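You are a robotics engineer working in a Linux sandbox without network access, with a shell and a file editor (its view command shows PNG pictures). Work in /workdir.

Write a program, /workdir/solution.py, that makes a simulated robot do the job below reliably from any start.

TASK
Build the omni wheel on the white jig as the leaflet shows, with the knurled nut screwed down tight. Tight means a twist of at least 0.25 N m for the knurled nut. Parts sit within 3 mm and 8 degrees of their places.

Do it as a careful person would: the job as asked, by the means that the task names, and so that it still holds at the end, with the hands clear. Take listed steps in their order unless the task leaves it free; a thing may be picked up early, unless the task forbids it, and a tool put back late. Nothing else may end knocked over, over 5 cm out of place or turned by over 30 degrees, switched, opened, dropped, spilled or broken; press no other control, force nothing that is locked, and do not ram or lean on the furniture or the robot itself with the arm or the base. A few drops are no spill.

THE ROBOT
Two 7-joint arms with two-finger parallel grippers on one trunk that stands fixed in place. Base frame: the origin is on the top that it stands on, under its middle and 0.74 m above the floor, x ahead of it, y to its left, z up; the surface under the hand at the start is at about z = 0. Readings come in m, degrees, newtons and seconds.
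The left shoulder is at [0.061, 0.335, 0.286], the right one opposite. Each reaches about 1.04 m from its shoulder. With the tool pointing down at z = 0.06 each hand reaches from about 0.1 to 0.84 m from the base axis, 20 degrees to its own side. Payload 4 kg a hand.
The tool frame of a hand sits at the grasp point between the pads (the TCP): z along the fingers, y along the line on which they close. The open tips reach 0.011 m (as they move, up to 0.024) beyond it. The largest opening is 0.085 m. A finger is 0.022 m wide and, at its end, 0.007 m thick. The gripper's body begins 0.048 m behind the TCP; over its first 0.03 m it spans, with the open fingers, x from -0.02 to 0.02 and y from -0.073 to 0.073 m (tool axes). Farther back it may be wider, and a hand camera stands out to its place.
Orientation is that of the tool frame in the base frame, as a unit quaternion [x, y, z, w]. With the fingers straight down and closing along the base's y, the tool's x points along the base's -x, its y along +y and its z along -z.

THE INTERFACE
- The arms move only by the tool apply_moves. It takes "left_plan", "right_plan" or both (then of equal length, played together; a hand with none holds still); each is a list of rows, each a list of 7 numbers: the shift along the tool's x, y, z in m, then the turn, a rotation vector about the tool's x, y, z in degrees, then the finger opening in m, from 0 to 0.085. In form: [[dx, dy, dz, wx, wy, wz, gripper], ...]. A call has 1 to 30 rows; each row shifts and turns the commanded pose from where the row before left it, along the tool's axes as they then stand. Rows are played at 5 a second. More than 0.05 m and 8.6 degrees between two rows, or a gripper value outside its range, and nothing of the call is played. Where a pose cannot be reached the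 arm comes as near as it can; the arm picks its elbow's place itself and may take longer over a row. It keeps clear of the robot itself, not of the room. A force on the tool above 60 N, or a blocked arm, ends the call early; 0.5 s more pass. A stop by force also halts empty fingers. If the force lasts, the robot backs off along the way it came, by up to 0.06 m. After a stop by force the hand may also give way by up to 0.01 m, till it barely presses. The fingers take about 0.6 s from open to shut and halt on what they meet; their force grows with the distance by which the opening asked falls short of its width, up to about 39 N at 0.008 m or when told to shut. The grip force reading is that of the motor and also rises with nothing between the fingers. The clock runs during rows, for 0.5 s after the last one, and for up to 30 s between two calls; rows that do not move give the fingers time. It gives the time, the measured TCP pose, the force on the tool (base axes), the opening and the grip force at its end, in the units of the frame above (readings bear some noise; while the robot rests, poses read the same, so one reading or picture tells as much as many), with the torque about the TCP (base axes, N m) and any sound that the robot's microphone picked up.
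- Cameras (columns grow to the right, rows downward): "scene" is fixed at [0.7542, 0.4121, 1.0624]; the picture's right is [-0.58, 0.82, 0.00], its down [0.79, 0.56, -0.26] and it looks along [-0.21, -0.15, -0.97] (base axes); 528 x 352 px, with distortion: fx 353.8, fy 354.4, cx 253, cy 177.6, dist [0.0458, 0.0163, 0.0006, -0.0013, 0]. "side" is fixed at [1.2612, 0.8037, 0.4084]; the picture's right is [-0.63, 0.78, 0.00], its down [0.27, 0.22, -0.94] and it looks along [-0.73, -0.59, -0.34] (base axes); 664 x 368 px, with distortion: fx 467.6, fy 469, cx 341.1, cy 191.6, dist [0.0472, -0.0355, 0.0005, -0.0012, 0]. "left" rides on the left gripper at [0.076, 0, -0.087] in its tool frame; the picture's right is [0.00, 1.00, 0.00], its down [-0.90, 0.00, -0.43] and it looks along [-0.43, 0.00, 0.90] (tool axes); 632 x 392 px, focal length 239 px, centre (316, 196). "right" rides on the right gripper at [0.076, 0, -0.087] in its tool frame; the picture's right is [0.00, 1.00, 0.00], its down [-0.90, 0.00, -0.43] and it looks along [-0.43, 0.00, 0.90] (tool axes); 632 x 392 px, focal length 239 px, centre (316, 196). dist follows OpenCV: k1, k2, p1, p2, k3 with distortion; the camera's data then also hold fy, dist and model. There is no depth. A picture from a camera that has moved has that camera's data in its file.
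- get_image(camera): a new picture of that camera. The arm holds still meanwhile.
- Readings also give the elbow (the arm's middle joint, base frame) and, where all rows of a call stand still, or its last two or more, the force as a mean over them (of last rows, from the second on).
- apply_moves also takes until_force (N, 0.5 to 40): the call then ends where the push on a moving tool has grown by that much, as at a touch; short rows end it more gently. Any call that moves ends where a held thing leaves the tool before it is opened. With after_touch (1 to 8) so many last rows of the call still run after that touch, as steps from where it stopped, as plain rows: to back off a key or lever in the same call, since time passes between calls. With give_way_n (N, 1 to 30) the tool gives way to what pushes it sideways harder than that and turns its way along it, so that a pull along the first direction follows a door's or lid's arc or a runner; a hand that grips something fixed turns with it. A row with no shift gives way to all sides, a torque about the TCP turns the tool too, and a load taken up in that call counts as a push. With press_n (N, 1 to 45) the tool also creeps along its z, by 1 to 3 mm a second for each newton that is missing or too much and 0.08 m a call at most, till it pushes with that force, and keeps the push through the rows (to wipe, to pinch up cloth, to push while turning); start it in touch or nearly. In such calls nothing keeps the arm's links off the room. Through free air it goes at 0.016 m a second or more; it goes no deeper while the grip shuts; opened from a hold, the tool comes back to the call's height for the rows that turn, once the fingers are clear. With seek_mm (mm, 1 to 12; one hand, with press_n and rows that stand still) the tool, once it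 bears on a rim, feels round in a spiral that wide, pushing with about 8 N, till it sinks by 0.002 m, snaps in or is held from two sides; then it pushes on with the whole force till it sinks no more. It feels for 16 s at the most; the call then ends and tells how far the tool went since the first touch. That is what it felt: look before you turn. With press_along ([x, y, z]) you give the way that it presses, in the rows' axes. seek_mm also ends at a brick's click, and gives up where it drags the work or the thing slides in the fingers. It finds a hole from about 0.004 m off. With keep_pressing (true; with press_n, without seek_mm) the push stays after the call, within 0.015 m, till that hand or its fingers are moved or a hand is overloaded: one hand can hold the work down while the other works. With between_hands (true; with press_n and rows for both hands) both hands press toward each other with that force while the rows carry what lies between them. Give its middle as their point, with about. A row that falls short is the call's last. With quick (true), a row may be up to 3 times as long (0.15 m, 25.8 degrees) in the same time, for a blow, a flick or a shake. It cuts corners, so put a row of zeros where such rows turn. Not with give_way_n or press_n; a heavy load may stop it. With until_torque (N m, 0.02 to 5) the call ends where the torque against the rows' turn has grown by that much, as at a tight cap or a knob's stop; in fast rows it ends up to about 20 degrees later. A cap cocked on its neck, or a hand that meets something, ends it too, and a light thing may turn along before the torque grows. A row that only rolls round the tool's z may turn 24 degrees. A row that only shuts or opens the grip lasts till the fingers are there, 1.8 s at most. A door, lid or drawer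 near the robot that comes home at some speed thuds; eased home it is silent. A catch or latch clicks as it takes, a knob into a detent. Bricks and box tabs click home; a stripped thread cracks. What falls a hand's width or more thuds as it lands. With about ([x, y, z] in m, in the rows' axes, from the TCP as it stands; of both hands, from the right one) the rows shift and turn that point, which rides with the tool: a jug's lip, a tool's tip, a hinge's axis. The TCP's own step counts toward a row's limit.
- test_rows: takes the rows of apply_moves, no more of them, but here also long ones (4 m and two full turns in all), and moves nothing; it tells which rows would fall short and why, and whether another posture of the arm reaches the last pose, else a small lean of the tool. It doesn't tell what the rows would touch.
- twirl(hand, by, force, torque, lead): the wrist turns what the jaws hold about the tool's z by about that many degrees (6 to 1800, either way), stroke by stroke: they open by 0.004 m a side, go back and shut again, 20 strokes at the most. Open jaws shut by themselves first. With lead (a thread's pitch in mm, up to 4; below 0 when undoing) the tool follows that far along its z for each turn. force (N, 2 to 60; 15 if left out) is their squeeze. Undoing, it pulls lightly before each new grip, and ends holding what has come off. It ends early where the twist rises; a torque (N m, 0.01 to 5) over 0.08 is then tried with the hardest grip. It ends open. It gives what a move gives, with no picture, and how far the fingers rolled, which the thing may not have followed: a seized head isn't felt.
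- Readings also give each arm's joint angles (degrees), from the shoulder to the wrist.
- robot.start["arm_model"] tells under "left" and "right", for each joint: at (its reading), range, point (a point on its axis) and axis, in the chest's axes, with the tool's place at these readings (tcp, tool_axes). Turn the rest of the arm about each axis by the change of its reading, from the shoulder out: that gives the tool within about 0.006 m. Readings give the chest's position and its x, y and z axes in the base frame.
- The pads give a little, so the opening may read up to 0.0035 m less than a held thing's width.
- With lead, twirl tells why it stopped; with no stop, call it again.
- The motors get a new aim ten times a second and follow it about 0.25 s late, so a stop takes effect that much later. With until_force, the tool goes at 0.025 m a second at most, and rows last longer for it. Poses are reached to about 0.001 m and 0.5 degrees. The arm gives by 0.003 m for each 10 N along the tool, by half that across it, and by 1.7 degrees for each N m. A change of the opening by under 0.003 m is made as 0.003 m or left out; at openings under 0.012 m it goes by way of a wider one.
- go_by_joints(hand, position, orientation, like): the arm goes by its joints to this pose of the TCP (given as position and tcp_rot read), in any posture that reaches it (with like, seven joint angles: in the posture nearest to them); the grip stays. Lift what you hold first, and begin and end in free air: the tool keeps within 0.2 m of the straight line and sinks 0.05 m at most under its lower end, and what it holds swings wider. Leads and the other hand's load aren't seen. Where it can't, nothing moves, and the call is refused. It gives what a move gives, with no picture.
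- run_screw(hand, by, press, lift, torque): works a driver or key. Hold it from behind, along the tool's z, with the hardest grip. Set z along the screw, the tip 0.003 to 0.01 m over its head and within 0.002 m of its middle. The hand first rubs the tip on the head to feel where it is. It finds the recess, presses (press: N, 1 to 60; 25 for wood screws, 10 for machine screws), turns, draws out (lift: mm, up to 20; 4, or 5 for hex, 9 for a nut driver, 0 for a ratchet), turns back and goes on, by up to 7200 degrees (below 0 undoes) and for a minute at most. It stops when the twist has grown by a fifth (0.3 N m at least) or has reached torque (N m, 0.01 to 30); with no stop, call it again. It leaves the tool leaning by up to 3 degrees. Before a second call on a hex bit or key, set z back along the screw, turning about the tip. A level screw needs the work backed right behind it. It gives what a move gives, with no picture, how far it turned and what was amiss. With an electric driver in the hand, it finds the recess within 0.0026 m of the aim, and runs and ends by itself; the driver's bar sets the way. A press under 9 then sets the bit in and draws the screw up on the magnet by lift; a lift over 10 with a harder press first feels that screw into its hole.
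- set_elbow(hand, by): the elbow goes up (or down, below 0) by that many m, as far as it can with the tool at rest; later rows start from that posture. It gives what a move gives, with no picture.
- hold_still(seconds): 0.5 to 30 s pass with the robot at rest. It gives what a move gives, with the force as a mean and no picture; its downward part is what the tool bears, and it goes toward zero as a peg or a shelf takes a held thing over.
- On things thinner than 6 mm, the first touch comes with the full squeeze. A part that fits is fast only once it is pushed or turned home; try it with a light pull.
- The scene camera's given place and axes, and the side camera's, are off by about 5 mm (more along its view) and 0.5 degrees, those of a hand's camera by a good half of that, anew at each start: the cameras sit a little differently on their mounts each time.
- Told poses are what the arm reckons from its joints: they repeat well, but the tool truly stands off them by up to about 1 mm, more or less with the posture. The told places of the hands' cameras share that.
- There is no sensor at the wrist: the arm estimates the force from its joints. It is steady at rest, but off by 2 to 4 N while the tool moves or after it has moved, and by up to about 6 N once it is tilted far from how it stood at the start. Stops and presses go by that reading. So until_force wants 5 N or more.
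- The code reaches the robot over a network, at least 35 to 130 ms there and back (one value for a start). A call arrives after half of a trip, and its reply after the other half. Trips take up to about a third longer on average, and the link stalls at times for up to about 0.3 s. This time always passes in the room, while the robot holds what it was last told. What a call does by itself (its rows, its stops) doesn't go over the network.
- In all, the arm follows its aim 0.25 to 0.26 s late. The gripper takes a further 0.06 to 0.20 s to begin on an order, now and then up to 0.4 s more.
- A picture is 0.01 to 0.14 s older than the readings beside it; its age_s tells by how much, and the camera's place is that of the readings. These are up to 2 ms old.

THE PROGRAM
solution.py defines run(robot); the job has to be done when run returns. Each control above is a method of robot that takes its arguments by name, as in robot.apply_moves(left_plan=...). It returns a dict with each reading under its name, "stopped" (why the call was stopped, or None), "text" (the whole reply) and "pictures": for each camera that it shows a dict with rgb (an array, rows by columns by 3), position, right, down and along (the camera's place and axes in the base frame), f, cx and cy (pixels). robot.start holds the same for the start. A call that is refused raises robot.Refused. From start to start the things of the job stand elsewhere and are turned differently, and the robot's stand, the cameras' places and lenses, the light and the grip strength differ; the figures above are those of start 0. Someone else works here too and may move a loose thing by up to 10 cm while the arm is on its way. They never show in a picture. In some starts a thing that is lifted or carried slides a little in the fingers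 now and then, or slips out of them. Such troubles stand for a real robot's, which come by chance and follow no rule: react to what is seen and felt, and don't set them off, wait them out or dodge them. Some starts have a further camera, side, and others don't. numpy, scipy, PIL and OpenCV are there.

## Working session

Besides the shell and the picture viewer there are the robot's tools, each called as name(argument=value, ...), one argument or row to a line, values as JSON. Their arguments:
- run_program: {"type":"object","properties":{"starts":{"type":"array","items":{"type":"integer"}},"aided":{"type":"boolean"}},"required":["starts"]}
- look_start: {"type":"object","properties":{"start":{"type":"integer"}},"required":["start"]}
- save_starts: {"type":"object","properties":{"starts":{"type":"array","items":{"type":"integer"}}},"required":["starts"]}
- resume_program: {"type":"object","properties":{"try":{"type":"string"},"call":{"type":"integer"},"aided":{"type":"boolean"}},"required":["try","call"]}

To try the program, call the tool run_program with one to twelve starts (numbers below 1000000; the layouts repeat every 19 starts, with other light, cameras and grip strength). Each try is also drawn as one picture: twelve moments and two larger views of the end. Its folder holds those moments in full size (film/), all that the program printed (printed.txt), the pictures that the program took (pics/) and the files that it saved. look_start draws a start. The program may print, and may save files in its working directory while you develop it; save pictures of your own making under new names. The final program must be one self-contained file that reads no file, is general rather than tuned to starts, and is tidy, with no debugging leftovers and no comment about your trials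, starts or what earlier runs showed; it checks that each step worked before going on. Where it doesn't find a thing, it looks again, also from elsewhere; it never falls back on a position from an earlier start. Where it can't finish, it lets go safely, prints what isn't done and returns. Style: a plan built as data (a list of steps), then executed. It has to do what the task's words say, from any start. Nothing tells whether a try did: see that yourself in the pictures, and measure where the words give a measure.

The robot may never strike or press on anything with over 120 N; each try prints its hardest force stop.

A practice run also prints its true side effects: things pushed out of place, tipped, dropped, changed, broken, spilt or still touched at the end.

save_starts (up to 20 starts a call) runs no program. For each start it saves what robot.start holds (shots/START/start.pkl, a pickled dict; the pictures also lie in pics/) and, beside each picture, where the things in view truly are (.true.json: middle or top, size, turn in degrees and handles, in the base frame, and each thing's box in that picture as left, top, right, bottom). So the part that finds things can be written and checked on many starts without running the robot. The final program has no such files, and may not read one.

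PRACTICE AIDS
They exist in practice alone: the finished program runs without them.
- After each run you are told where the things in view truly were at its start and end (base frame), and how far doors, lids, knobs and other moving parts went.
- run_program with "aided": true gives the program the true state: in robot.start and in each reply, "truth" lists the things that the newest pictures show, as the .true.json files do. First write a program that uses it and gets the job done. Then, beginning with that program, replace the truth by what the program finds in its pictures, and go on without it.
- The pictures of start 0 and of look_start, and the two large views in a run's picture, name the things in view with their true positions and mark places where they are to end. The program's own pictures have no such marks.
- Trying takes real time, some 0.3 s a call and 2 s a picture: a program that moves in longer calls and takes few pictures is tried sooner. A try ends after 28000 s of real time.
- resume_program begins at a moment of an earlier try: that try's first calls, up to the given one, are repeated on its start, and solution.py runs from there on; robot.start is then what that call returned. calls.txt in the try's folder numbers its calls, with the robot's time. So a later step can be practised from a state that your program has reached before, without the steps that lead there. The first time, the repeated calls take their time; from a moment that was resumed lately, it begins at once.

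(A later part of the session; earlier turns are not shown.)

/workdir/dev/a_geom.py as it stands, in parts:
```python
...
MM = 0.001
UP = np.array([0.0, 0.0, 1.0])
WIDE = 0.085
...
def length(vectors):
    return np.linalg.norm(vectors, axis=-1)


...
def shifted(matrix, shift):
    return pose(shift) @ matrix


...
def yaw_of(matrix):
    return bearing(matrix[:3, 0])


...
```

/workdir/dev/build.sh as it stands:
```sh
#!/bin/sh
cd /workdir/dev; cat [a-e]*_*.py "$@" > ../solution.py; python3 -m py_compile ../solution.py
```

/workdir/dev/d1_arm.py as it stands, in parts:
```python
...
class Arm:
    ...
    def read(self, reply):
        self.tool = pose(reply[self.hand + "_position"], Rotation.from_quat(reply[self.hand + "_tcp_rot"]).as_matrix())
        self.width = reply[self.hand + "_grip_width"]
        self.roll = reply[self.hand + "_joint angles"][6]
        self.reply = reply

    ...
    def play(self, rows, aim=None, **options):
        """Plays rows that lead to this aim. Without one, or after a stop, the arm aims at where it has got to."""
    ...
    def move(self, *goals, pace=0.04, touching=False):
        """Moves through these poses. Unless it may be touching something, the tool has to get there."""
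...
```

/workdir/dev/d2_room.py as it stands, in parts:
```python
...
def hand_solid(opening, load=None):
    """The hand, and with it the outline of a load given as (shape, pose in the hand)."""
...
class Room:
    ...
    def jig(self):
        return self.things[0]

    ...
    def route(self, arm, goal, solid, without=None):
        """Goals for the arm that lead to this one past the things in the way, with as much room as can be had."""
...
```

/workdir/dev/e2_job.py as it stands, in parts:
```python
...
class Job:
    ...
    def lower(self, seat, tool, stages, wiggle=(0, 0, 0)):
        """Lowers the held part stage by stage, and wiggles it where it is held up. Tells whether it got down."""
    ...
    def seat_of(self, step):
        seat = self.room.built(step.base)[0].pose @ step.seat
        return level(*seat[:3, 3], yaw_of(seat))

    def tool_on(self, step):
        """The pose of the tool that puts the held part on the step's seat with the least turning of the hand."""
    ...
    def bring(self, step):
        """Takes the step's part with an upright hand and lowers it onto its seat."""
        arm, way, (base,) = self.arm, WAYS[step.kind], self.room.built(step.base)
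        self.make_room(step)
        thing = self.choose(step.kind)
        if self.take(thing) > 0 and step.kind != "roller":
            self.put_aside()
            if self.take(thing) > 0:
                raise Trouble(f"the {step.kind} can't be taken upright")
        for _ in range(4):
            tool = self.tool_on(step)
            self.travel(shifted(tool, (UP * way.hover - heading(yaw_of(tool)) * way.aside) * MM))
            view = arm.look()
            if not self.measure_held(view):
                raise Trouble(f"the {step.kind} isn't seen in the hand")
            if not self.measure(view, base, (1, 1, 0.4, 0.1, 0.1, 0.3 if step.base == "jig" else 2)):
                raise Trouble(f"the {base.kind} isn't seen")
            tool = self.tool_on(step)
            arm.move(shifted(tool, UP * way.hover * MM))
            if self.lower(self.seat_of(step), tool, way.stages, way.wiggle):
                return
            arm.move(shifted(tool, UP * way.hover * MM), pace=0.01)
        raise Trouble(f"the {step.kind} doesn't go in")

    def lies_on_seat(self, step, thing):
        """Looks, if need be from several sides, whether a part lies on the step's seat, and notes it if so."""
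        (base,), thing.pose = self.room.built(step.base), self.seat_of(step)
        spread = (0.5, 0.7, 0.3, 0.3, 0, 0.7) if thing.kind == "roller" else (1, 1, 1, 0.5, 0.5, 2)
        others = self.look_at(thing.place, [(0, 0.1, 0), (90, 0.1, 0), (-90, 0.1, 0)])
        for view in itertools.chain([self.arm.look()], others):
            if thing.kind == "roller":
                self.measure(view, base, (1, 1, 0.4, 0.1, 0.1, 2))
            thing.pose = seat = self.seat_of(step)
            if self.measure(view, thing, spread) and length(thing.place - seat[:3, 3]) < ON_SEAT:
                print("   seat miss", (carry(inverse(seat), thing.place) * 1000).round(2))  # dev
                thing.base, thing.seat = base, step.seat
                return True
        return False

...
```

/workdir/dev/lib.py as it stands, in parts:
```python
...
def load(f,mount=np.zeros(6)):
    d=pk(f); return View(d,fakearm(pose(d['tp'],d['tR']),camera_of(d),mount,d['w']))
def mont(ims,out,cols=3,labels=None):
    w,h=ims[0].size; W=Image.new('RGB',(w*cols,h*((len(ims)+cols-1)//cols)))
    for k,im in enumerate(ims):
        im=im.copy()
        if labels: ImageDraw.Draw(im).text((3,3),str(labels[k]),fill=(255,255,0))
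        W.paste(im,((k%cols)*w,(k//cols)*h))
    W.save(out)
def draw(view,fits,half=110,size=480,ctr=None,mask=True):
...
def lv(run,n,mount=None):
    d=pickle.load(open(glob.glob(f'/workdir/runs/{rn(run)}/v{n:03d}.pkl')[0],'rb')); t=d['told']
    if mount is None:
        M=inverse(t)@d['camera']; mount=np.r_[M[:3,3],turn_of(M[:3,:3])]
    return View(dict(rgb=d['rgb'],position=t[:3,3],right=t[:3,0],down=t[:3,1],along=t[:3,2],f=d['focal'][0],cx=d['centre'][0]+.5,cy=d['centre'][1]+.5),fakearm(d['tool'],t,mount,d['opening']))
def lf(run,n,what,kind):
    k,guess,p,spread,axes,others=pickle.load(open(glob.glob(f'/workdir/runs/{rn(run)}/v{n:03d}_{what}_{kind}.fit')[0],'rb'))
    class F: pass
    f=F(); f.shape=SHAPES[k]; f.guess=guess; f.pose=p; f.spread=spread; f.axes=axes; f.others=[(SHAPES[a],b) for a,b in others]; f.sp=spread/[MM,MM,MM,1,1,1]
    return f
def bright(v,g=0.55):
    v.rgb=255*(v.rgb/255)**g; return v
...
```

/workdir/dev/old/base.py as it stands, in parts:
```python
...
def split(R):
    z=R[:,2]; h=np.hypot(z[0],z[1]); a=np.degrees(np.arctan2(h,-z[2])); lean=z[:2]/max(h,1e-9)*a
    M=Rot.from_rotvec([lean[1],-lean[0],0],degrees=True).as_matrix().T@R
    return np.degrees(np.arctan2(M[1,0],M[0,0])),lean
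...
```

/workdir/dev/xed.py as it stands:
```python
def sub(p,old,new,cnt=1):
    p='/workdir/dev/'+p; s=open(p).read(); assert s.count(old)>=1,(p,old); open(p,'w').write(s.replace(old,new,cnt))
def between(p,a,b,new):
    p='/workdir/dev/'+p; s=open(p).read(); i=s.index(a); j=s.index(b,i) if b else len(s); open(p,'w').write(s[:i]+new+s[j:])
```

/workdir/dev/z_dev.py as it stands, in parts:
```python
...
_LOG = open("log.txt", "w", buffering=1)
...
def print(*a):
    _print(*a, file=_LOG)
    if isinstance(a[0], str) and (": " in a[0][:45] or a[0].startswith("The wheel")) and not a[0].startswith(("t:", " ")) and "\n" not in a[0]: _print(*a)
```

```bash
cd /workdir; grep -n "t 74.1" -B12 -A30 runs/020_start202/log.txt | cut -c1-140
```

```text
29-    let go hub  err [ 0.  -0.3  0.4] F [0.1, -0.1, 2.1] w 0.0412 g 0.0 t 53.4 [  0  45 -24  91  23  48  57]
30-  v12 measure hub [554.7 202.5  19.4] yaw 36.1 d [ 0.1 -0.5 -0.4  0.1  0.4 -0. ] q 0.58 n 1039
31-   seat miss [-0.07 -0.49 -0.44]
32-STEP roller 1 in the hub plate 56.0
33-  v13 measure roller [413.9 175.9  17.9] yaw -179.7 d [-0.6 -0.6 -0.1  0.   0.   2.7] q 0.60 n 141
34-    down 0.008  err [0.2 0.3 0.2] F [0.6, -0.7, -0.2] w 0.0304 g 0.1 t 60.3 
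35-    down 0.0  err [0.3 0.2 0.1] F [0.9, -1.6, 0.0] w 0.0304 g 0.1 t 61.3 
36-    gripped roller (0,) err [ 0.3  0.2 -0. ] F [0.9, -1.5, -0.1] w 0.0231 g 32.5 t 62.7 [  9  38 -20 117  26  30  42]
37-  v14 held roller [595.  233.6  72.3] yaw 36.0 d [-0.8 -0.2  0.1  0.   0.1 -0.1] q 0.61 n 86
38-  v14 wide roller [594.8 233.7  72.1] yaw 36.0 d [-0.9 -0.2  0.2  0.   0.1 -0.1] q 0.61 n 86
39-  v14 measure hub [555.  202.2  19.7] yaw 36.0 d [ 0.  -0.3  0.2 -0.1 -0.  -0. ] q 0.60 n 854
40-    lower 9  err [ 0.4 -0.3  1.2] F [0.9, -1.3, 4.8] w 0.0231 g 32.5 t 72.9 
41:    lower 3  err [ 1.4 -0.2  4.4] F [-0.1, -0.5, 8.7] w 0.0231 g 33.1 t 74.1 
42-    WIGGLE (0.0, 1.6, 0.0)  err [1.6 0.6 2.5] F [1.6, -1.4, 5.6] w 0.0231 g 32.9 t 76.7 
43-    WIGGLE (1.0, 0.0, 0.0)  err [1.5 0.6 2.3] F [2.1, -0.4, 5.4] w 0.0231 g 33.1 t 78.7 
44-  v15 held roller [595.9 231.9  72. ] yaw 36.0 d [-0.1  0.   0.1  0.   0.1  0.1] q 0.61 n 86
45-  v15 wide roller [595.9 231.9  72. ] yaw 36.0 d [-0.1  0.   0.1  0.   0.3  0. ] q 0.61 n 86
46-  v15 measure hub [554.8 202.6  19.6] yaw 34.9 d [ 0.1  0.4 -0.1 -0.1 -0.1 -1.2] q 0.62 n 836
47-    lower 9  err [ 0.1 -0.3  1.1] F [1.2, -0.5, 1.8] w 0.0231 g 33.2 t 85.1 
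48-    lower 3  err [0.6 0.  5.6] F [-1.5, 0.9, 10.9] w 0.0231 g 33.0 t 86.3 
49-    WIGGLE (0.0, 1.6, 0.0)  err [0.9 0.5 5. ] F [-1.1, 1.7, 9.7] w 0.0231 g 32.6 t 88.9 
50-    WIGGLE (1.0, 0.0, 0.0)  err [0.8 0.7 4.7] F [1.4, 1.2, 7.4] w 0.0231 g 32.8 t 90.9 
51-  v16 held roller [596.3 232.   72.4] yaw 34.8 d [-0.1  0.   0.1  0.   0.1  0.1] q 0.62 n 86
52-  v16 wide roller [596.3 232.   72.4] yaw 34.8 d [-0.1  0.   0.1  0.   0.2  0. ] q 0.62 n 86
53-  v16 measure hub [554.5 202.6  19.8] yaw 35.9 d [-0.3  0.1  0.2 -0.  -0.   1. ] q 0.61 n 843
54-    lower 9  err [0.1 0.8 0.8] F [1.5, -1.5, 2.1] w 0.0231 g 33.4 t 97.3 
55-    lower 3  err [ 0.4  0.  -0.3] F [0.2, 0.8, 0.6] w 0.0231 g 32.5 t 98.5 
56-    lower 0  err [ 0.3 -0.1  0.2] F [0.3, 0.7, 0.4] w 0.0231 g 32.6 t 99.5 
57-    let go roller  err [ 0.3 -0.   0. ] F [0.6, 0.3, 0.1] w 0.0293 g 0.0 t 100.7 [ -6  60 -21  64   6  72  44]
58-  v17 measure hub [555.  202.1  19.9] yaw 35.4 d [ 0.1 -0.7  0.2 -0.   0.  -0.4] q 0.62 n 955
59-  v17 measure roller [596.8 231.1  27.5] yaw 35.4 d [ 0.3 -0.6 -0.2 -0.1  0.  -0. ] q 0.70 n 112
60-   seat miss [ 0.3  -0.59 -0.25]
61-STEP roller 2 in the hub plate 103.3
62-  v18 measure roller [413.9 259.6  17.9] yaw 0.6 d [ 0.1  0.2 -0.1  0.   0.   0.6] q 0.65 n 141
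63-    down 0.008  err [-0.7 -0.1  0.1] F [1.2, -0.7, -0.2] w 0.0293 g 0.1 t 108.1 
64-    down 0.0  err [ 0.1 -0.  -0. ] F [1.5, -2.4, 0.9] w 0.0293 g 0.1 t 109.1 
65-    gripped roller (0,) err [ 0.  -0.  -0.2] F [1.3, -2.5, 0.9] w 0.0231 g 32.9 t 110.5 [ -3  36 -20 122  27  26  51]
66-  v19 held roller [539.2 250.3  73. ] yaw 107.0 d [-1.  -0.1  0.2  0.   0.2  0.1] q 0.67 n 84
67-  v19 wide roller [539.  250.1  72.7] yaw 107.1 d [-1.3 -0.1  0.6  0.  -0.1  0.1] q 0.68 n 84
68-  v19 measure hub [554.6 202.7  19.5] yaw 35.5 d [ 0.   0.8 -0.4  0.  -0.1  0. ] q 0.62 n 777
69-    lower 9  err [ 0.3 -0.4 -0.3] F [0.9, 1.7, 0.5] w 0.0231 g 32.6 t 120.5 
70-    lower 3  err [ 0.4 -0.3  0. ] F [1.1, 0.1, 1.3] w 0.0231 g 32.8 t 121.7 
71-    lower 0  err [ 0.3 -0.1  0.2] F [1.9, -0.4, 1.7] w 0.0231 g 32.6 t 122.7 
```

```bash
cd /workdir; grep -h "slipped out" -B3 runs/01[0-3]_*/log.txt runs/00*/log.txt 2>/dev/null | cut -c1-230; grep "SLID" -B3 runs/020_start204/log.txt | cut -c1-140
```

```text
chest position: [-0.0, 0.0, 0.2859]
chest axes: [[1.0, 0.0, 0.0], [0.0, 1.0, 0.0], [0.0, 0.0, 1.0]]
stopped in row 3 (left hand): the held thing left the tool; the commanded pose is now the measured one
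hub plate on the jig: the part slipped out of the fingers
--
    down 0.0  err [-0.2 -0.5  0.1] F [0.4, 1.7, 1.4] w 0.0541 t 422.6 
    gripped nut (15,) err [-0.1 -0.2  0. ] F [0.9, 1.5, 0.9] w 0.0368 t 424.4 [ 73  33 -10 144  10  19 -17]
    stopped in row 3 (right hand): the held thing left the tool; the commanded pose is now the measured one [ 0.0785 -0.1654  0.0686] 0.0256 426.7
nut started on the stud: the part slipped out of the fingers
    gripped nut (48,) err [ 0.3 -0.4  0.7] F [-2.3, -1.1, 0.1] w 0.0367 g 34.8 t 444.0 [ 2 82 -2 28  8 22 -8]
  v59 held nut [731.9 294.1  35.7] yaw -0.6 d [-1.6  0.4  4.2 -0.2  0.9 -0.4] q 0.62 n 115
  v59 wide nut [732.1 294.4  34.7] yaw -0.7 d [-2.4  0.2  4.9  0.   1.5 -0. ] q 0.69 n 115
      SLID
```

```bash
cd /workdir/dev; cat > /tmp/e.py <<'EOF'
from xed import *
sub('e2_job.py','''        for _ in range(4):
            tool = self.tool_on(step)''','''        for nudge in (0, 0.7, -0.7, 0):
            tool = self.tool_on(step)''')
sub('e2_job.py','''            tool = self.tool_on(step)
            arm.move(shifted(tool, UP * way.hover * MM))
            if self.lower(self.seat_of(step), tool, way.stages, way.wiggle):''','''            seat = self.seat_of(step)
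            tool = shifted(self.tool_on(step), seat[:3, 1] * nudge * MM)
            arm.move(shifted(tool, UP * way.hover * MM))
            if self.lower(seat, tool, way.stages, way.wiggle):''')
EOF
PYTHONPATH=. python3 /tmp/e.py; cat > z_drop.py <<'EOF'

# ---- dev only: lets parts fall on purpose, to try the recovery
_take, _travel, _carry_out = Job.take, Job.travel, Job.carry_out
def _drop(self, why):
    arm = self.arm; self._mode = None
    _LOG.write(f"INJECT {why} {self.held.kind} at {(arm.tool @ self.in_hand)[:3,3].round(3)}\n")
    self.robot.apply_moves(**{arm.hand + "_plan": [[0, 0, 0, 0, 0, 0, min(arm.width + 0.012, WIDE)]] * 3})
    arm.play([np.zeros(6)] * 2, arm.aim)
def take(self, thing):
    out = _take(self, thing)
    if self._mode == "lift": _drop(self, "lift")
    return out
def travel(self, goal, opening=None):
    if self.held and self._mode == "carry":
        arm = self.arm
        goals = self.room.route(arm, goal, hand_solid(arm.width, (self.held.shape, self.in_hand)), self.held)
        way = [t for t in arm.way(goals, 0.03) if length((t[:3, 3] - self.room.jig.place)[:2]) > 0.14]
        if way:
            arm.move(*way[:1 + int(self._rng.uniform(0.3, 1) * len(way))]); _drop(self, "carry")
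    return _travel(self, goal, opening)
def carry_out(self, step):
    if not hasattr(self, "_rng"): self._rng = np.random.default_rng(int(self.robot.start["pictures"]["scene"]["rgb"].sum()))
    self._mode = self._rng.choice(["lift", "carry", None], p=[0.35, 0.15, 0.5])
    return _carry_out(self, step)
Job.take, Job.travel, Job.carry_out = take, travel, carry_out
EOF
./build.sh z_dev.py z_drop.py
```

```text
(no output)
```

run_program(
  starts=[300,307,311,316],
)

```text
start 300: the program ran to its end; ended at 522 s after 332 calls; force stops 0; side effects: none; picture: runs/021_start300/film.png
truly, at the start (base frame, m): hub plate middle [0.508, 0.32, 0.031], turned -163.0 degrees; middle plate middle [0.762, 0.135, 0.013], turned 177.0 degrees; cover plate middle [0.753, 0.304, 0.004], turned 44.0 degrees; thrust washer middle [0.85, 0.02, 0.004], turned -128.0 degrees; wheel roller middle [0.365, 0.259, 0.018], turned 180.0 degrees; wheel roller middle [0.312, 0.259, 0.018], turned 180.0 degrees; wheel roller middle [0.261, 0.259, 0.018], turned 180.0 degrees; wheel roller middle [0.208, 0.259, 0.018], turned 180.0 degrees; wheel roller middle [0.156, 0.259, 0.018], turned 180.0 degrees; wheel roller middle [0.365, 0.175, 0.018], turned 180.0 degrees; wheel roller middle [0.312, 0.175, 0.018], turned 180.0 degrees; wheel roller middle [0.261, 0.175, 0.018], turned 180.0 degrees; wheel roller middle [0.208, 0.175, 0.018], turned 180.0 degrees; wheel roller middle [0.156, 0.175, 0.018], turned 180.0 degrees; knurled nut middle [0.443, 0.076, 0.007], turned -56.0 degrees; leaflet middle [0.551, -0.147, 0.133], turned -176.0 degrees
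truly, at the end (base frame, m): hub plate middle [0.507, 0.202, 0.051], turned 180.0 degrees; middle plate middle [0.762, 0.135, 0.013], turned 177.0 degrees; cover plate middle [0.753, 0.304, 0.004], turned 44.0 degrees; thrust washer middle [0.85, 0.02, 0.004], turned -128.0 degrees; wheel roller middle [0.49, 0.251, 0.028], turned -72.0 degrees; wheel roller middle [0.312, 0.259, 0.018], turned 180.0 degrees; wheel roller middle [0.261, 0.259, 0.018], turned 180.0 degrees; wheel roller middle [0.208, 0.259, 0.018], turned 180.0 degrees; wheel roller middle [0.156, 0.259, 0.018], turned 180.0 degrees; wheel roller middle [0.546, 0.231, 0.028], turned -144.0 degrees; wheel roller middle [0.335, 0.179, 0.023], turned -178.0 degrees; wheel roller middle [0.261, 0.175, 0.018], turned 180.0 degrees; wheel roller middle [0.208, 0.175, 0.018], turned 180.0 degrees; wheel roller middle [0.156, 0.175, 0.018], turned 180.0 degrees; knurled nut middle [0.443, 0.076, 0.007], turned -56.0 degrees; leaflet middle [0.551, -0.147, 0.133], turned -176.0 degrees
hub plate on the jig: the part slipped out of the fingers
roller 1 in the hub plate: the part slipped out of the fingers
roller 3 in the hub plate: the part slipped out of the fingers
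roller 3 in the hub plate: the fingers met something beside the roller
roller 3 in the hub plate: the fingers met something beside the roller
roller 3 in the hub plate: the fingers met something beside the roller
roller 4 in the hub plate: the fingers met something beside the roller
roller 4 in the hub plate: the fingers met something beside the roller
roller 4 in the hub plate: the fingers met something beside the roller
roller 4 in the hub plate: the fingers met something beside the roller
roller 4 in the hub plate: the fingers met something beside the roller
roller 4 in the hub plate: the fingers met something beside the roller
Not done: roller 4 in the hub plate; roller 5 in the hub plate; middle plate on the hub; roller 1 in the middle plate; roller 2 in the middle plate; roller 3 in the middle plate; roller 4 in the middle plate; roller 5 in the middle plate; cover plate on the middle plate; washer on the stud; nut started on the stud; nut screwed down tight.

start 307: the program ran to its end; ended at 701 s after 515 calls; force stops 0; side effects: none; picture: runs/021_start307/film.png
truly, at the start (base frame, m): hub plate middle [0.237, -0.143, 0.031], turned 112.0 degrees; middle plate middle [0.488, -0.077, 0.013], turned -155.0 degrees; cover plate middle [0.252, -0.309, 0.004], turned -82.0 degrees; thrust washer middle [0.461, -0.293, 0.004], turned 56.0 degrees; wheel roller middle [0.636, -0.259, 0.018], turned 0.0 degrees; wheel roller middle [0.688, -0.259, 0.018], turned 0.0 degrees; wheel roller middle [0.74, -0.259, 0.018], turned 0.0 degrees; wheel roller middle [0.792, -0.259, 0.018], turned 0.0 degrees; wheel roller middle [0.844, -0.259, 0.018], turned 0.0 degrees; wheel roller middle [0.636, -0.175, 0.018], turned 0.0 degrees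; wheel roller middle [0.688, -0.175, 0.018], turned 0.0 degrees; wheel roller middle [0.74, -0.175, 0.018], turned 0.0 degrees; wheel roller middle [0.792, -0.175, 0.018], turned 0.0 degrees; wheel roller middle [0.844, -0.175, 0.018], turned 0.0 degrees; knurled nut middle [0.077, -0.169, 0.007], turned -2.0 degrees; leaflet middle [0.514, 0.158, 0.133], turned -1.0 degrees
truly, at the end (base frame, m): hub plate middle [0.496, -0.203, 0.051], turned 145.0 degrees; middle plate middle [0.495, -0.202, 0.044], turned -143.0 degrees; cover plate middle [0.495, -0.204, 0.06], turned -70.0 degrees; thrust washer middle [0.495, -0.202, 0.068], turned 58.0 degrees; wheel roller middle [0.51, -0.154, 0.028], turned 73.0 degrees; wheel roller middle [0.455, -0.232, 0.028], turned 37.0 degrees; wheel roller middle [0.535, -0.172, 0.053], turned 37.0 degrees; wheel roller middle [0.445, -0.203, 0.053], turned 1.0 degrees; wheel roller middle [0.537, -0.231, 0.053], turned 145.0 degrees; wheel roller middle [0.545, -0.201, 0.028], turned 1.0 degrees; wheel roller middle [0.454, -0.173, 0.028], turned 145.0 degrees; wheel roller middle [0.512, -0.25, 0.028], turned 109.0 degrees; wheel roller middle [0.479, -0.155, 0.053], turned -71.0 degrees; wheel roller middle [0.481, -0.251, 0.053], turned -107.0 degrees; knurled nut middle [0.055, -0.15, 0.019], turned 50.0 degrees; leaflet middle [0.514, 0.158, 0.133], turned -1.0 degrees
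roller 2 in the hub plate: the part slipped out of the fingers
roller 4 in the hub plate: the part slipped out of the fingers
roller 5 in the hub plate: the part slipped out of the fingers
nut started on the stud: the part slipped out of the fingers
nut started on the stud: the nut isn't where it was
nut started on the stud: the nut isn't where it was
nut started on the stud: the nut isn't where it was
nut started on the stud: the nut isn't where it was
nut started on the stud: the nut isn't where it was
Not done: nut started on the stud; nut screwed down tight.

start 311: the program ran to its end; ended at 447 s after 317 calls; force stops 0; side effects: none; picture: runs/021_start311/film.png
truly, at the start (base frame, m): hub plate middle [0.413, -0.312, 0.031], turned -61.0 degrees; middle plate middle [0.416, -0.117, 0.013], turned 86.0 degrees; cover plate middle [0.006, -0.162, 0.004], turned -140.0 degrees; thrust washer middle [0.215, -0.333, 0.004], turned -114.0 degrees; wheel roller middle [0.636, -0.259, 0.018], turned 0.0 degrees; wheel roller middle [0.689, -0.259, 0.018], turned 0.0 degrees; wheel roller middle [0.74, -0.259, 0.018], turned 0.0 degrees; wheel roller middle [0.793, -0.259, 0.018], turned 0.0 degrees; wheel roller middle [0.845, -0.259, 0.018], turned 0.0 degrees; wheel roller middle [0.636, -0.175, 0.018], turned 0.0 degrees; wheel roller middle [0.689, -0.175, 0.018], turned 0.0 degrees; wheel roller middle [0.74, -0.175, 0.018], turned 0.0 degrees; wheel roller middle [0.793, -0.175, 0.018], turned 0.0 degrees; wheel roller middle [0.845, -0.175, 0.018], turned 0.0 degrees; knurled nut middle [0.16, -0.074, 0.007], turned -54.0 degrees; leaflet middle [0.463, 0.094, 0.133], turned -2.0 degrees
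truly, at the end (base frame, m): hub plate middle [0.495, -0.2, 0.051], turned -71.0 degrees; middle plate middle [0.37, -0.095, 0.013], turned 92.0 degrees; cover plate middle [0.006, -0.162, 0.004], turned -140.0 degrees; thrust washer middle [0.215, -0.333, 0.004], turned -114.0 degrees; wheel roller middle [0.548, -0.25, 0.012], turned -16.0 degrees; wheel roller middle [0.454, -0.172, 0.028], turned 145.0 degrees; wheel roller middle [0.512, -0.25, 0.028], turned 109.0 degrees; wheel roller middle [0.793, -0.259, 0.018], turned 0.0 degrees; wheel roller middle [0.845, -0.259, 0.018], turned 0.0 degrees; wheel roller middle [0.545, -0.201, 0.028], turned 1.0 degrees; wheel roller middle [0.511, -0.154, 0.028], turned 73.0 degrees; wheel roller middle [0.455, -0.232, 0.028], turned 37.0 degrees; wheel roller middle [0.793, -0.175, 0.018], turned 0.0 degrees; wheel roller middle [0.845, -0.175, 0.018], turned 0.0 degrees; knurled nut middle [0.16, -0.074, 0.007], turned -54.0 degrees; leaflet middle [0.463, 0.094, 0.133], turned -2.0 degrees
jig and parts found: the hand didn't get where it was sent
jig and parts found: the hand didn't get where it was sent
jig and parts found: the hand didn't get where it was sent
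jig and parts found: the hand didn't get where it was sent
jig and parts found: the hand didn't get where it was sent
roller 2 in the hub plate: the part slipped out of the fingers
roller 4 in the hub plate: the part slipped out of the fingers
middle plate on the hub: the roller can't be reached
middle plate on the hub: the roller can't be reached
middle plate on the hub: the roller can't be reached
middle plate on the hub: the roller can't be reached
middle plate on the hub: the roller can't be reached
middle plate on the hub: the roller can't be reached
Not done: middle plate on the hub; roller 1 in the middle plate; roller 2 in the middle plate; roller 3 in the middle plate; roller 4 in the middle plate; roller 5 in the middle plate; cover plate on the middle plate; washer on the stud; nut started on the stud; nut screwed down tight.

start 316: the program ran to its end; ended at 828 s after 546 calls; force stops 0; side effects: none; picture: runs/021_start316/film.png
truly, at the start (base frame, m): hub plate middle [0.607, 0.298, 0.031], turned 103.0 degrees; middle plate middle [0.694, 0.077, 0.013], turned 145.0 degrees; cover plate middle [0.878, 0.244, 0.004], turned 11.0 degrees; thrust washer middle [1.0, 0.28, 0.004], turned -118.0 degrees; wheel roller middle [0.415, 0.259, 0.018], turned 180.0 degrees; wheel roller middle [0.362, 0.259, 0.018], turned 180.0 degrees; wheel roller middle [0.311, 0.259, 0.018], turned 180.0 degrees; wheel roller middle [0.258, 0.259, 0.018], turned 180.0 degrees; wheel roller middle [0.206, 0.259, 0.018], turned 180.0 degrees; wheel roller middle [0.415, 0.175, 0.018], turned 180.0 degrees; wheel roller middle [0.362, 0.175, 0.018], turned 180.0 degrees; wheel roller middle [0.311, 0.175, 0.018], turned 180.0 degrees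; wheel roller middle [0.258, 0.175, 0.018], turned 180.0 degrees; wheel roller middle [0.206, 0.175, 0.018], turned 180.0 degrees; knurled nut middle [0.764, 0.219, 0.007], turned -83.0 degrees; leaflet middle [0.466, -0.166, 0.133], turned 172.0 degrees
truly, at the end (base frame, m): hub plate middle [0.556, 0.2, 0.051], turned 108.0 degrees; middle plate middle [0.555, 0.202, 0.044], turned -180.0 degrees; cover plate middle [0.878, 0.244, 0.004], turned 11.0 degrees; thrust washer middle [1.0, 0.28, 0.004], turned -118.0 degrees; wheel roller middle [0.539, 0.25, 0.028], turned 108.0 degrees; wheel roller middle [0.54, 0.154, 0.028], turned 73.0 degrees; wheel roller middle [0.57, 0.25, 0.053], turned -108.0 degrees; wheel roller middle [0.416, 0.218, 0.017], turned -106.0 degrees; wheel roller middle [0.206, 0.259, 0.018], turned 180.0 degrees; wheel roller middle [0.596, 0.231, 0.028], turned 36.0 degrees; wheel roller middle [0.39, 0.177, 0.022], turned -175.0 degrees; wheel roller middle [0.596, 0.172, 0.028], turned 144.0 degrees; wheel roller middle [0.515, 0.232, 0.053], turned -36.0 degrees; wheel roller middle [0.206, 0.175, 0.018], turned 180.0 degrees; knurled nut middle [0.764, 0.219, 0.007], turned -83.0 degrees; leaflet middle [0.466, -0.166, 0.133], turned 172.0 degrees
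hub plate on the jig: the part slipped out of the fingers
roller 1 in the hub plate: the part slipped out of the fingers
roller 2 in the hub plate: the part slipped out of the fingers
roller 3 in the hub plate: the part slipped out of the fingers
roller 3 in the hub plate: the fingers met something beside the roller
roller 3 in the hub plate: the roller isn't where it was
roller 4 in the hub plate: the roller isn't where it was
roller 4 in the hub plate: the roller isn't where it was
roller 4 in the hub plate: the fingers met something beside the roller
roller 4 in the hub plate: the fingers met something beside the roller
roller 4 in the hub plate: the part slipped out of the fingers
roller 3 in the middle plate: the part slipped out of the fingers
roller 3 in the middle plate: the roller isn't where it was
roller 3 in the middle plate: the fingers met something beside the roller
roller 3 in the middle plate: the fingers met something beside the roller
roller 3 in the middle plate: the fingers met something beside the roller
roller 3 in the middle plate: the fingers met something beside the roller
withdrawing: a move was stopped: stopped in row 3 (left hand): the held thing left the tool; the commanded pose is now the measured one
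Not done: roller 3 in the middle plate; roller 4 in the middle plate; roller 5 in the middle plate; cover plate on the middle plate; washer on the stud; nut started on the stud; nut screwed down tight.
```

```bash
cd /workdir; head -30 runs/021_start311/log.txt | cut -c1-150; head -30 runs/021_start311/calls.txt | tr '\n' ';'; echo; python3 - <<'EOF'
import sys; sys.path.insert(0,'dev')
from lib import *
for n in range(1,12):
    v=lv('021_start311',n); print(n,v.tool[:3,3].round(3),round(yaw_of(v.tool)),end=' | ')
EOF
grep -h INJECT runs/021_*/log.txt | cut -c8- | tr '\n' ';'
```

```text
STEP jig and parts found 0.0
jig and parts found: the hand didn't get where it was sent
  snap v1
jig and parts found: the hand didn't get where it was sent
  snap v2
jig and parts found: the hand didn't get where it was sent
  snap v3
jig and parts found: the hand didn't get where it was sent
  snap v4
jig and parts found: the hand didn't get where it was sent
  snap v5
leaflet 0.8485392928123474 [0.455 0.097 0.   ] 0.0
     id [('washer', 0.86), ('nut', 0.46)]
     id [('washer', 0.65), ('nut', 0.79)]
     id [('middle', 0.73), ('middle', 0.35)]
survey [] [('washer', 210, -334, 0, 0), ('nut', 154, -76, 0, 0), ('roller', 683, -178, 18, 177), ('roller', 630, -175, 18, 2), ('roller', 734, -175, 1
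  v9 calibrate jig [ 495.2 -201.8   -0.2] yaw 0.0 d [ 0.1 -0.  -0.2  0.1 -0.1 -0. ] q 0.79 n 507
  v10 calibrate jig [ 494.8 -201.9    0.3] yaw 0.1 d [-0.3 -0.1  0.3  0.  -0.1  0.1] q 0.76 n 524
  v11 calibrate jig [ 495.1 -201.8   -0. ] yaw 0.0 d [-0.   0.  -0.  -0.1 -0.  -0. ] q 0.78 n 519
  v12 calibrate jig [ 494.8 -201.8   -0.2] yaw -0.0 d [-0.3 -0.  -0.2  0.  -0.  -0.1] q 0.77 n 519
  v13 calibrate jig [ 495.4 -201.8   -0. ] yaw 0.0 d [ 0.2 -0.  -0.  -0.1 -0.3 -0. ] q 0.78 n 328
  v14 calibrate jig [ 495.2 -201.9   -0.2] yaw 0.1 d [ 0.  -0.1 -0.2 -0.1 -0.1  0. ] q 0.78 n 521
mount [-6.67  0.26 -0.67 -0.05  0.08  0.2 ] [ 495.11 -201.81   -0.  ] 0.035766655943466556
leaflet 0.8507207036018372 [0.46  0.097 0.   ] 0.0
     id [('washer', 0.86), ('nut', 0.47)]
     id [('washer', 0.66), ('nut', 0.8)]
     id [('middle', 0.73), ('middle', 0.35)]
survey [] [('washer', 215, -333, 0, 0), ('nut', 159, -74, 0, 0), ('roller', 689, -178, 18, 177), ('roller', 740, -174, 18, 180), ('roller', 636, -174,
STEP hub plate on the jig 47.6
  v15 measure middle [ 416.3 -117.1   -0.2] yaw 13.5 d [ 0.1  0.6 -0.2  0.   0.  -0.1] q 0.69 n 1485
1 2.5 s apply_moves;2 2.6 s get_image;3 2.6 s get_image;4 4.2 s apply_moves;5 5.2 s apply_moves;6 5.9 s apply_moves;7 6.0 s get_image;8 6.1 s get_image;9 7.6 s apply_moves;10 8.6 s apply_moves;11 9.4 s apply_moves;12 9.4 s get_image;13 9.5 s get_image;14 11.1 s apply_moves;15 12.0 s apply_moves;16 12.8 s apply_moves;17 12.9 s get_image;18 12.9 s get_image;19 14.3 s apply_moves;20 15.3 s apply_moves;21 16.0 s apply_moves;22 16.1 s get_image;23 16.2 s get_image;24 17.5 s apply_moves;25 18.5 s apply_moves;26 20.9 s apply_moves;27 21.9 s apply_moves;28 25.1 s apply_moves;29 25.1 s get_image;30 27.1 s apply_moves;
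1 [ 0.455 -0.585  0.288] 180 | 2 [ 0.455 -0.584  0.318] 180 | 3 [ 0.454 -0.584  0.348] 180 | 4 [ 0.455 -0.585  0.378] 180 | 5 [ 0.454 -0.585  0.408] 180 | 6 [ 0.27 -0.2   0.31] -90 | 7 [ 0.471 -0.251  0.31 ] -90 | 8 [ 0.66  -0.22   0.311] -90 | 9 [ 0.49  -0.202  0.1  ] -73 | 10 [ 0.356 -0.244  0.1  ] -73 | 11 [ 0.624 -0.159  0.1  ] -73 | lift hub at [0.507 0.319 0.04 ];lift roller at [0.364 0.175 0.058];carry roller at [0.34  0.181 0.06 ];lift roller at [ 0.636 -0.26   0.058];lift roller at [ 0.689 -0.26   0.058];lift roller at [ 0.739 -0.175  0.058];lift nut at [ 0.077 -0.17   0.04 ];lift roller at [ 0.635 -0.259  0.058];lift roller at [ 0.74  -0.175  0.057];lift hub at [0.606 0.299 0.039];lift roller at [0.414 0.175 0.058];lift roller at [0.414 0.259 0.058];carry roller at [0.39 0.18 0.06];lift roller at [0.362 0.259 0.058];carry roller at [0.411 0.206 0.081];
```

View /workdir/runs/021_start311/film.png

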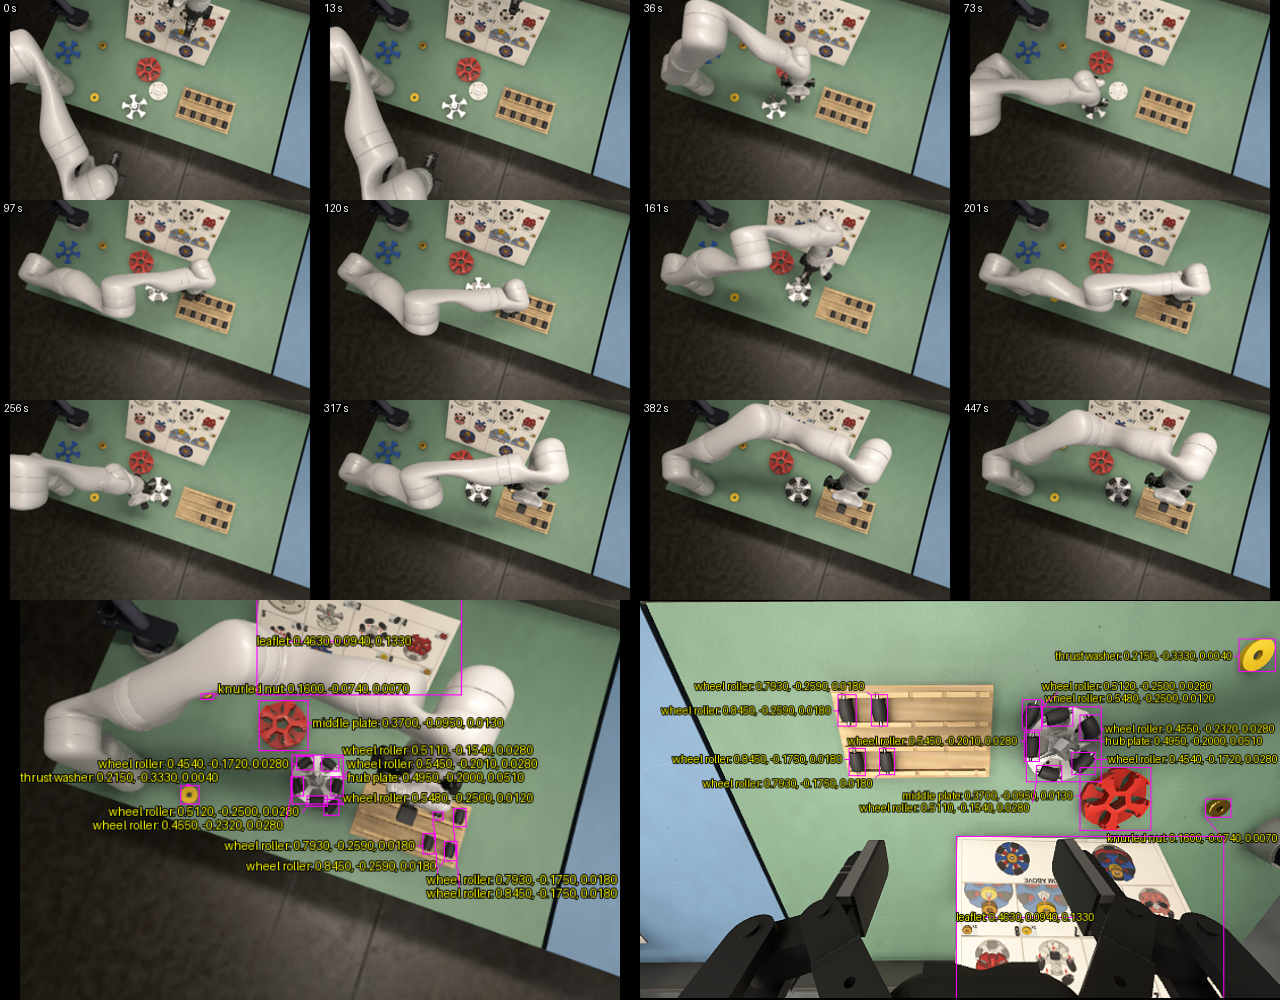

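```bash
cd /workdir; cat > solution.py <<'EOF'
def run(robot):
    s=robot.start
    print({k:s[k] for k in s if k.startswith('left') or k=='stopped'}); print(s['text'][:300])
    r=robot.apply_moves(left_plan=[[0,0,0,0,0,0,0.085]]*3); print(r['left_position'],r['left_tcp_rot'],r['left_joint angles'])
EOF
```

```text
(no output)
```

resume_program(
  try="021_start311",
  call=6,
)

```text
start 311: the program ran to its end; ended at 7 s after 1 calls; force stops 0; side effects: none; picture: runs/022_start311/film.png
truly, at the start (base frame, m): hub plate middle [0.413, -0.312, 0.031], turned -61.0 degrees; middle plate middle [0.416, -0.117, 0.013], turned 86.0 degrees; cover plate middle [0.006, -0.162, 0.004], turned -140.0 degrees; thrust washer middle [0.215, -0.333, 0.004], turned -114.0 degrees; wheel roller middle [0.636, -0.259, 0.018], turned 0.0 degrees; wheel roller middle [0.689, -0.259, 0.018], turned 0.0 degrees; wheel roller middle [0.74, -0.259, 0.018], turned 0.0 degrees; wheel roller middle [0.793, -0.259, 0.018], turned 0.0 degrees; wheel roller middle [0.845, -0.259, 0.018], turned 0.0 degrees; wheel roller middle [0.636, -0.175, 0.018], turned 0.0 degrees; wheel roller middle [0.689, -0.175, 0.018], turned 0.0 degrees; wheel roller middle [0.74, -0.175, 0.018], turned 0.0 degrees; wheel roller middle [0.793, -0.175, 0.018], turned 0.0 degrees; wheel roller middle [0.845, -0.175, 0.018], turned 0.0 degrees; knurled nut middle [0.16, -0.074, 0.007], turned -54.0 degrees; leaflet middle [0.463, 0.094, 0.133], turned -2.0 degrees
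truly, at the end (base frame, m): hub plate middle [0.413, -0.312, 0.031], turned -61.0 degrees; middle plate middle [0.416, -0.117, 0.013], turned 86.0 degrees; cover plate middle [0.006, -0.162, 0.004], turned -140.0 degrees; thrust washer middle [0.215, -0.333, 0.004], turned -114.0 degrees; wheel roller middle [0.636, -0.259, 0.018], turned 0.0 degrees; wheel roller middle [0.689, -0.259, 0.018], turned 0.0 degrees; wheel roller middle [0.74, -0.259, 0.018], turned 0.0 degrees; wheel roller middle [0.793, -0.259, 0.018], turned 0.0 degrees; wheel roller middle [0.845, -0.259, 0.018], turned 0.0 degrees; wheel roller middle [0.636, -0.175, 0.018], turned 0.0 degrees; wheel roller middle [0.689, -0.175, 0.018], turned 0.0 degrees; wheel roller middle [0.74, -0.175, 0.018], turned 0.0 degrees; wheel roller middle [0.793, -0.175, 0.018], turned 0.0 degrees; wheel roller middle [0.845, -0.175, 0.018], turned 0.0 degrees; knurled nut middle [0.16, -0.074, 0.007], turned -54.0 degrees; leaflet middle [0.463, 0.094, 0.133], turned -2.0 degrees
{'stopped': None, 'left_position': [0.5423, 0.0221, 0.4278], 'left_tcp_rot': [-0.001, 1.0, -0.003, 0.007], 'left_force': [0.8, 0.2, -0.9], 'left_wrist_torque': [0.05, -0.02, -0.26], 'left_grip_width': 0.0852, 'left_grip_force': 0.1, 'left_joint angles': [32.3, 43.6, -1.0, 18.7, 1.0, 116.9, 147.3], 'left_elbow': [0.3079, 0.1799, 0.591], 'left hand out of reach, approached as far as the arm can': 'row 1 (row 1: joint 6 at its end (1 is at the shoulder); short by 0.022 m and 0.0 degrees)', "left joints allow a turn about the tool's z of": [30.0, -330.0]}
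t: 5.9
left_position: [0.5423, 0.0221, 0.4278]
left_tcp_rot: [-0.001, 1.0, -0.003, 0.007]
left_force: [0.8, 0.2, -0.9]
left_wrist_torque: [0.05, -0.02, -0.26]
left_grip_width: 0.0852
left_grip_force: 0.1
left_joint angles: [32.3, 43.6, -1.0, 18.7, 1.0, 116.9, 147.3]
left_elbow: [0.3079, 0.1799, 0.59
[0.5421, 0.0222, 0.428] [-0.001, 1.0, -0.003, 0.007] [32.3, 43.5, -1.0, 18.7, 1.0, 117.0, 147.3]
```

```bash
cd /workdir; ls shots | wc -l; python3 - <<'EOF'
import pickle,glob,numpy as np
rows=[]
for f in glob.glob('shots/*/start.pkl'):
    n=int(f.split('/')[1]); s=pickle.load(open(f,'rb'))
    o=[n%19,n]
    for h,sd in(('left',1),('right',-1)):
        p=np.array(s[h+'_position']); o+=[*p.round(2),round(np.linalg.norm(p+[0,0,.3095]-[.061,.335*sd,.286]),3),round(s[h+'_joint angles'][6])]
    rows.append(o)
for r in sorted(rows): print(*r,end=' | ' if sorted(rows).index(r)%2==0 else '\n')
EOF
```

```text
19
0 0 0.45 0.4 0.31 0.52 -162 0.38 -0.01 0.3 0.551 134 | 1 1 0.45 0.41 0.32 0.523 -161 0.38 0.02 0.33 0.591 134
2 2 0.54 0.53 0.25 0.584 -136 0.38 0.01 0.28 0.56 133 | 3 3 0.38 -0.0 0.35 0.594 137 0.43 -0.45 0.3 0.509 -144
4 4 0.46 0.48 0.3 0.538 -150 0.38 0.01 0.33 0.587 133 | 5 5 0.41 0.47 0.3 0.497 -145 0.38 0.03 0.27 0.565 131
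6 6 0.5 0.57 0.27 0.577 -138 0.37 0.04 0.29 0.582 131 | 7 7 0.37 -0.03 0.26 0.557 130 0.46 -0.42 0.26 0.501 -145
8 8 0.51 0.45 0.33 0.583 -146 0.38 -0.01 0.32 0.571 134 | 9 9 0.47 0.58 0.27 0.566 -138 0.38 -0.03 0.28 0.537 135
10 10 0.43 0.46 0.28 0.49 -149 0.46 -0.05 0.24 0.559 137 | 11 11 0.44 0.45 0.33 0.531 -154 0.38 0.03 0.25 0.557 131
12 12 0.39 0.38 0.31 0.47 -150 0.46 -0.02 0.25 0.575 139 | 13 13 0.4 0.49 0.29 0.484 -146 0.38 0.03 0.35 0.608 132
14 14 0.39 0.49 0.29 0.484 -146 0.37 0.04 0.36 0.619 131 | 15 15 0.38 0.39 0.31 0.465 -140 0.38 0.02 0.31 0.579 134
16 16 0.42 0.62 0.33 0.584 -136 0.37 0.06 0.3 0.594 130 | 17 17 0.5 0.46 0.26 0.541 -146 0.37 0.03 0.25 0.552 132
18 18 0.53 0.45 0.27 0.562 -146 0.38 -0.02 0.31 0.552 135 | 
```

```bash
cd /workdir; python3 - <<'EOF'
import sys,re; sys.path.insert(0,'dev')
from lib import *
ims=[];L=[]
def lastbefore(run,msg,k=0):
    T=open(f'runs/{run}/log.txt').read().split('\n'); idx=[i for i,l in enumerate(T) if msg in l]
    i=idx[k]
    for j in range(i,0,-1):
        m=re.match(r'  v(\d+) measure (\w+)',T[j])
        if m: print(run,T[j][:110],'|',T[i-1][:70]); return int(m[1]),m[2]
for run,msg,k in (('021_start300','met something',0),('021_start300','met something',5),('021_start316','met something',0),('021_start316',"isn't where",0),('021_start316',"3 in the middle plate: the roller isn't",0),('021_start316','3 in the middle plate: the fingers met',1),('021_start307',"isn't where",0),('021_start307',"isn't where",3)):
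    n,kind=lastbefore(run,msg,k); v=lv(run,n); f=lf(run,n,'measure',kind); ims.append(draw(bright(v,0.8),f,half=75,size=400)); L.append(f'{run} v{n}')
mont(ims,'t.png',4,L)
EOF
```

```text
021_start300   v46 measure roller [330.7 180.   18. ] yaw 13.2 d [-0.2  3.8  0.   0.   0.   4.3] q 0.44 n 135 |     down 0.0  err [ 1.8 -0.3  6.4] F [1.0, 0.9, 18.3] w 0.0323 g 3.0 t
021_start300   v86 measure roller [333.2 180.6  18.1] yaw 14.5 d [-0.6  4.2  0.1  0.   0.   3.3] q 0.45 n 135 |     down 0.0  err [3.5 0.7 5.8] F [1.2, 0.2, 17.3] w 0.0323 g 4.5 t 40
021_start316   v55 measure roller [392.8 180.7  18. ] yaw 163.8 d [ 1.6 -1.2 -0.   0.   0.   1.6] q 0.30 n 141 |     down 0.0  err [ 1.  -0.4  7.1] F [-2.1, 0.4, 17.4] w 0.0312 g 2.0 
021_start316   v64 measure roller [395.3 180.8  18. ] yaw 160.8 d [ 0.6 -2.5 -0.   0.   0.   2.4] q 0.29 n 140 |       rejected
021_start316   v137 measure roller [389.7 179.1  18. ] yaw 174.9 d [1.7 0.1 0.  0.  0.  6.1] q 0.29 n 139 |       rejected
021_start316   v155 measure roller [415.4 217.2  17.9] yaw 74.5 d [-0.7 -1.5 -0.1  0.   0.   1.9] q 0.40 n 141 |     down 0.0  err [ 0.6 -0.3  7.1] F [-1.0, 2.4, 20.3] w 0.0307 g 1.4 
021_start307   v92 measure nut [  47.6 -148.8    0. ] yaw 0.0 d [ 0.6 -4.2  0.   0.   0.   0. ] q 0.21 n 132 |       rejected
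021_start307   v119 measure nut [  48.6 -147.6    0. ] yaw 0.0 d [ 1.4 -3.6  0.   0.   0.   0. ] q 0.20 n 132 |       rejected
```

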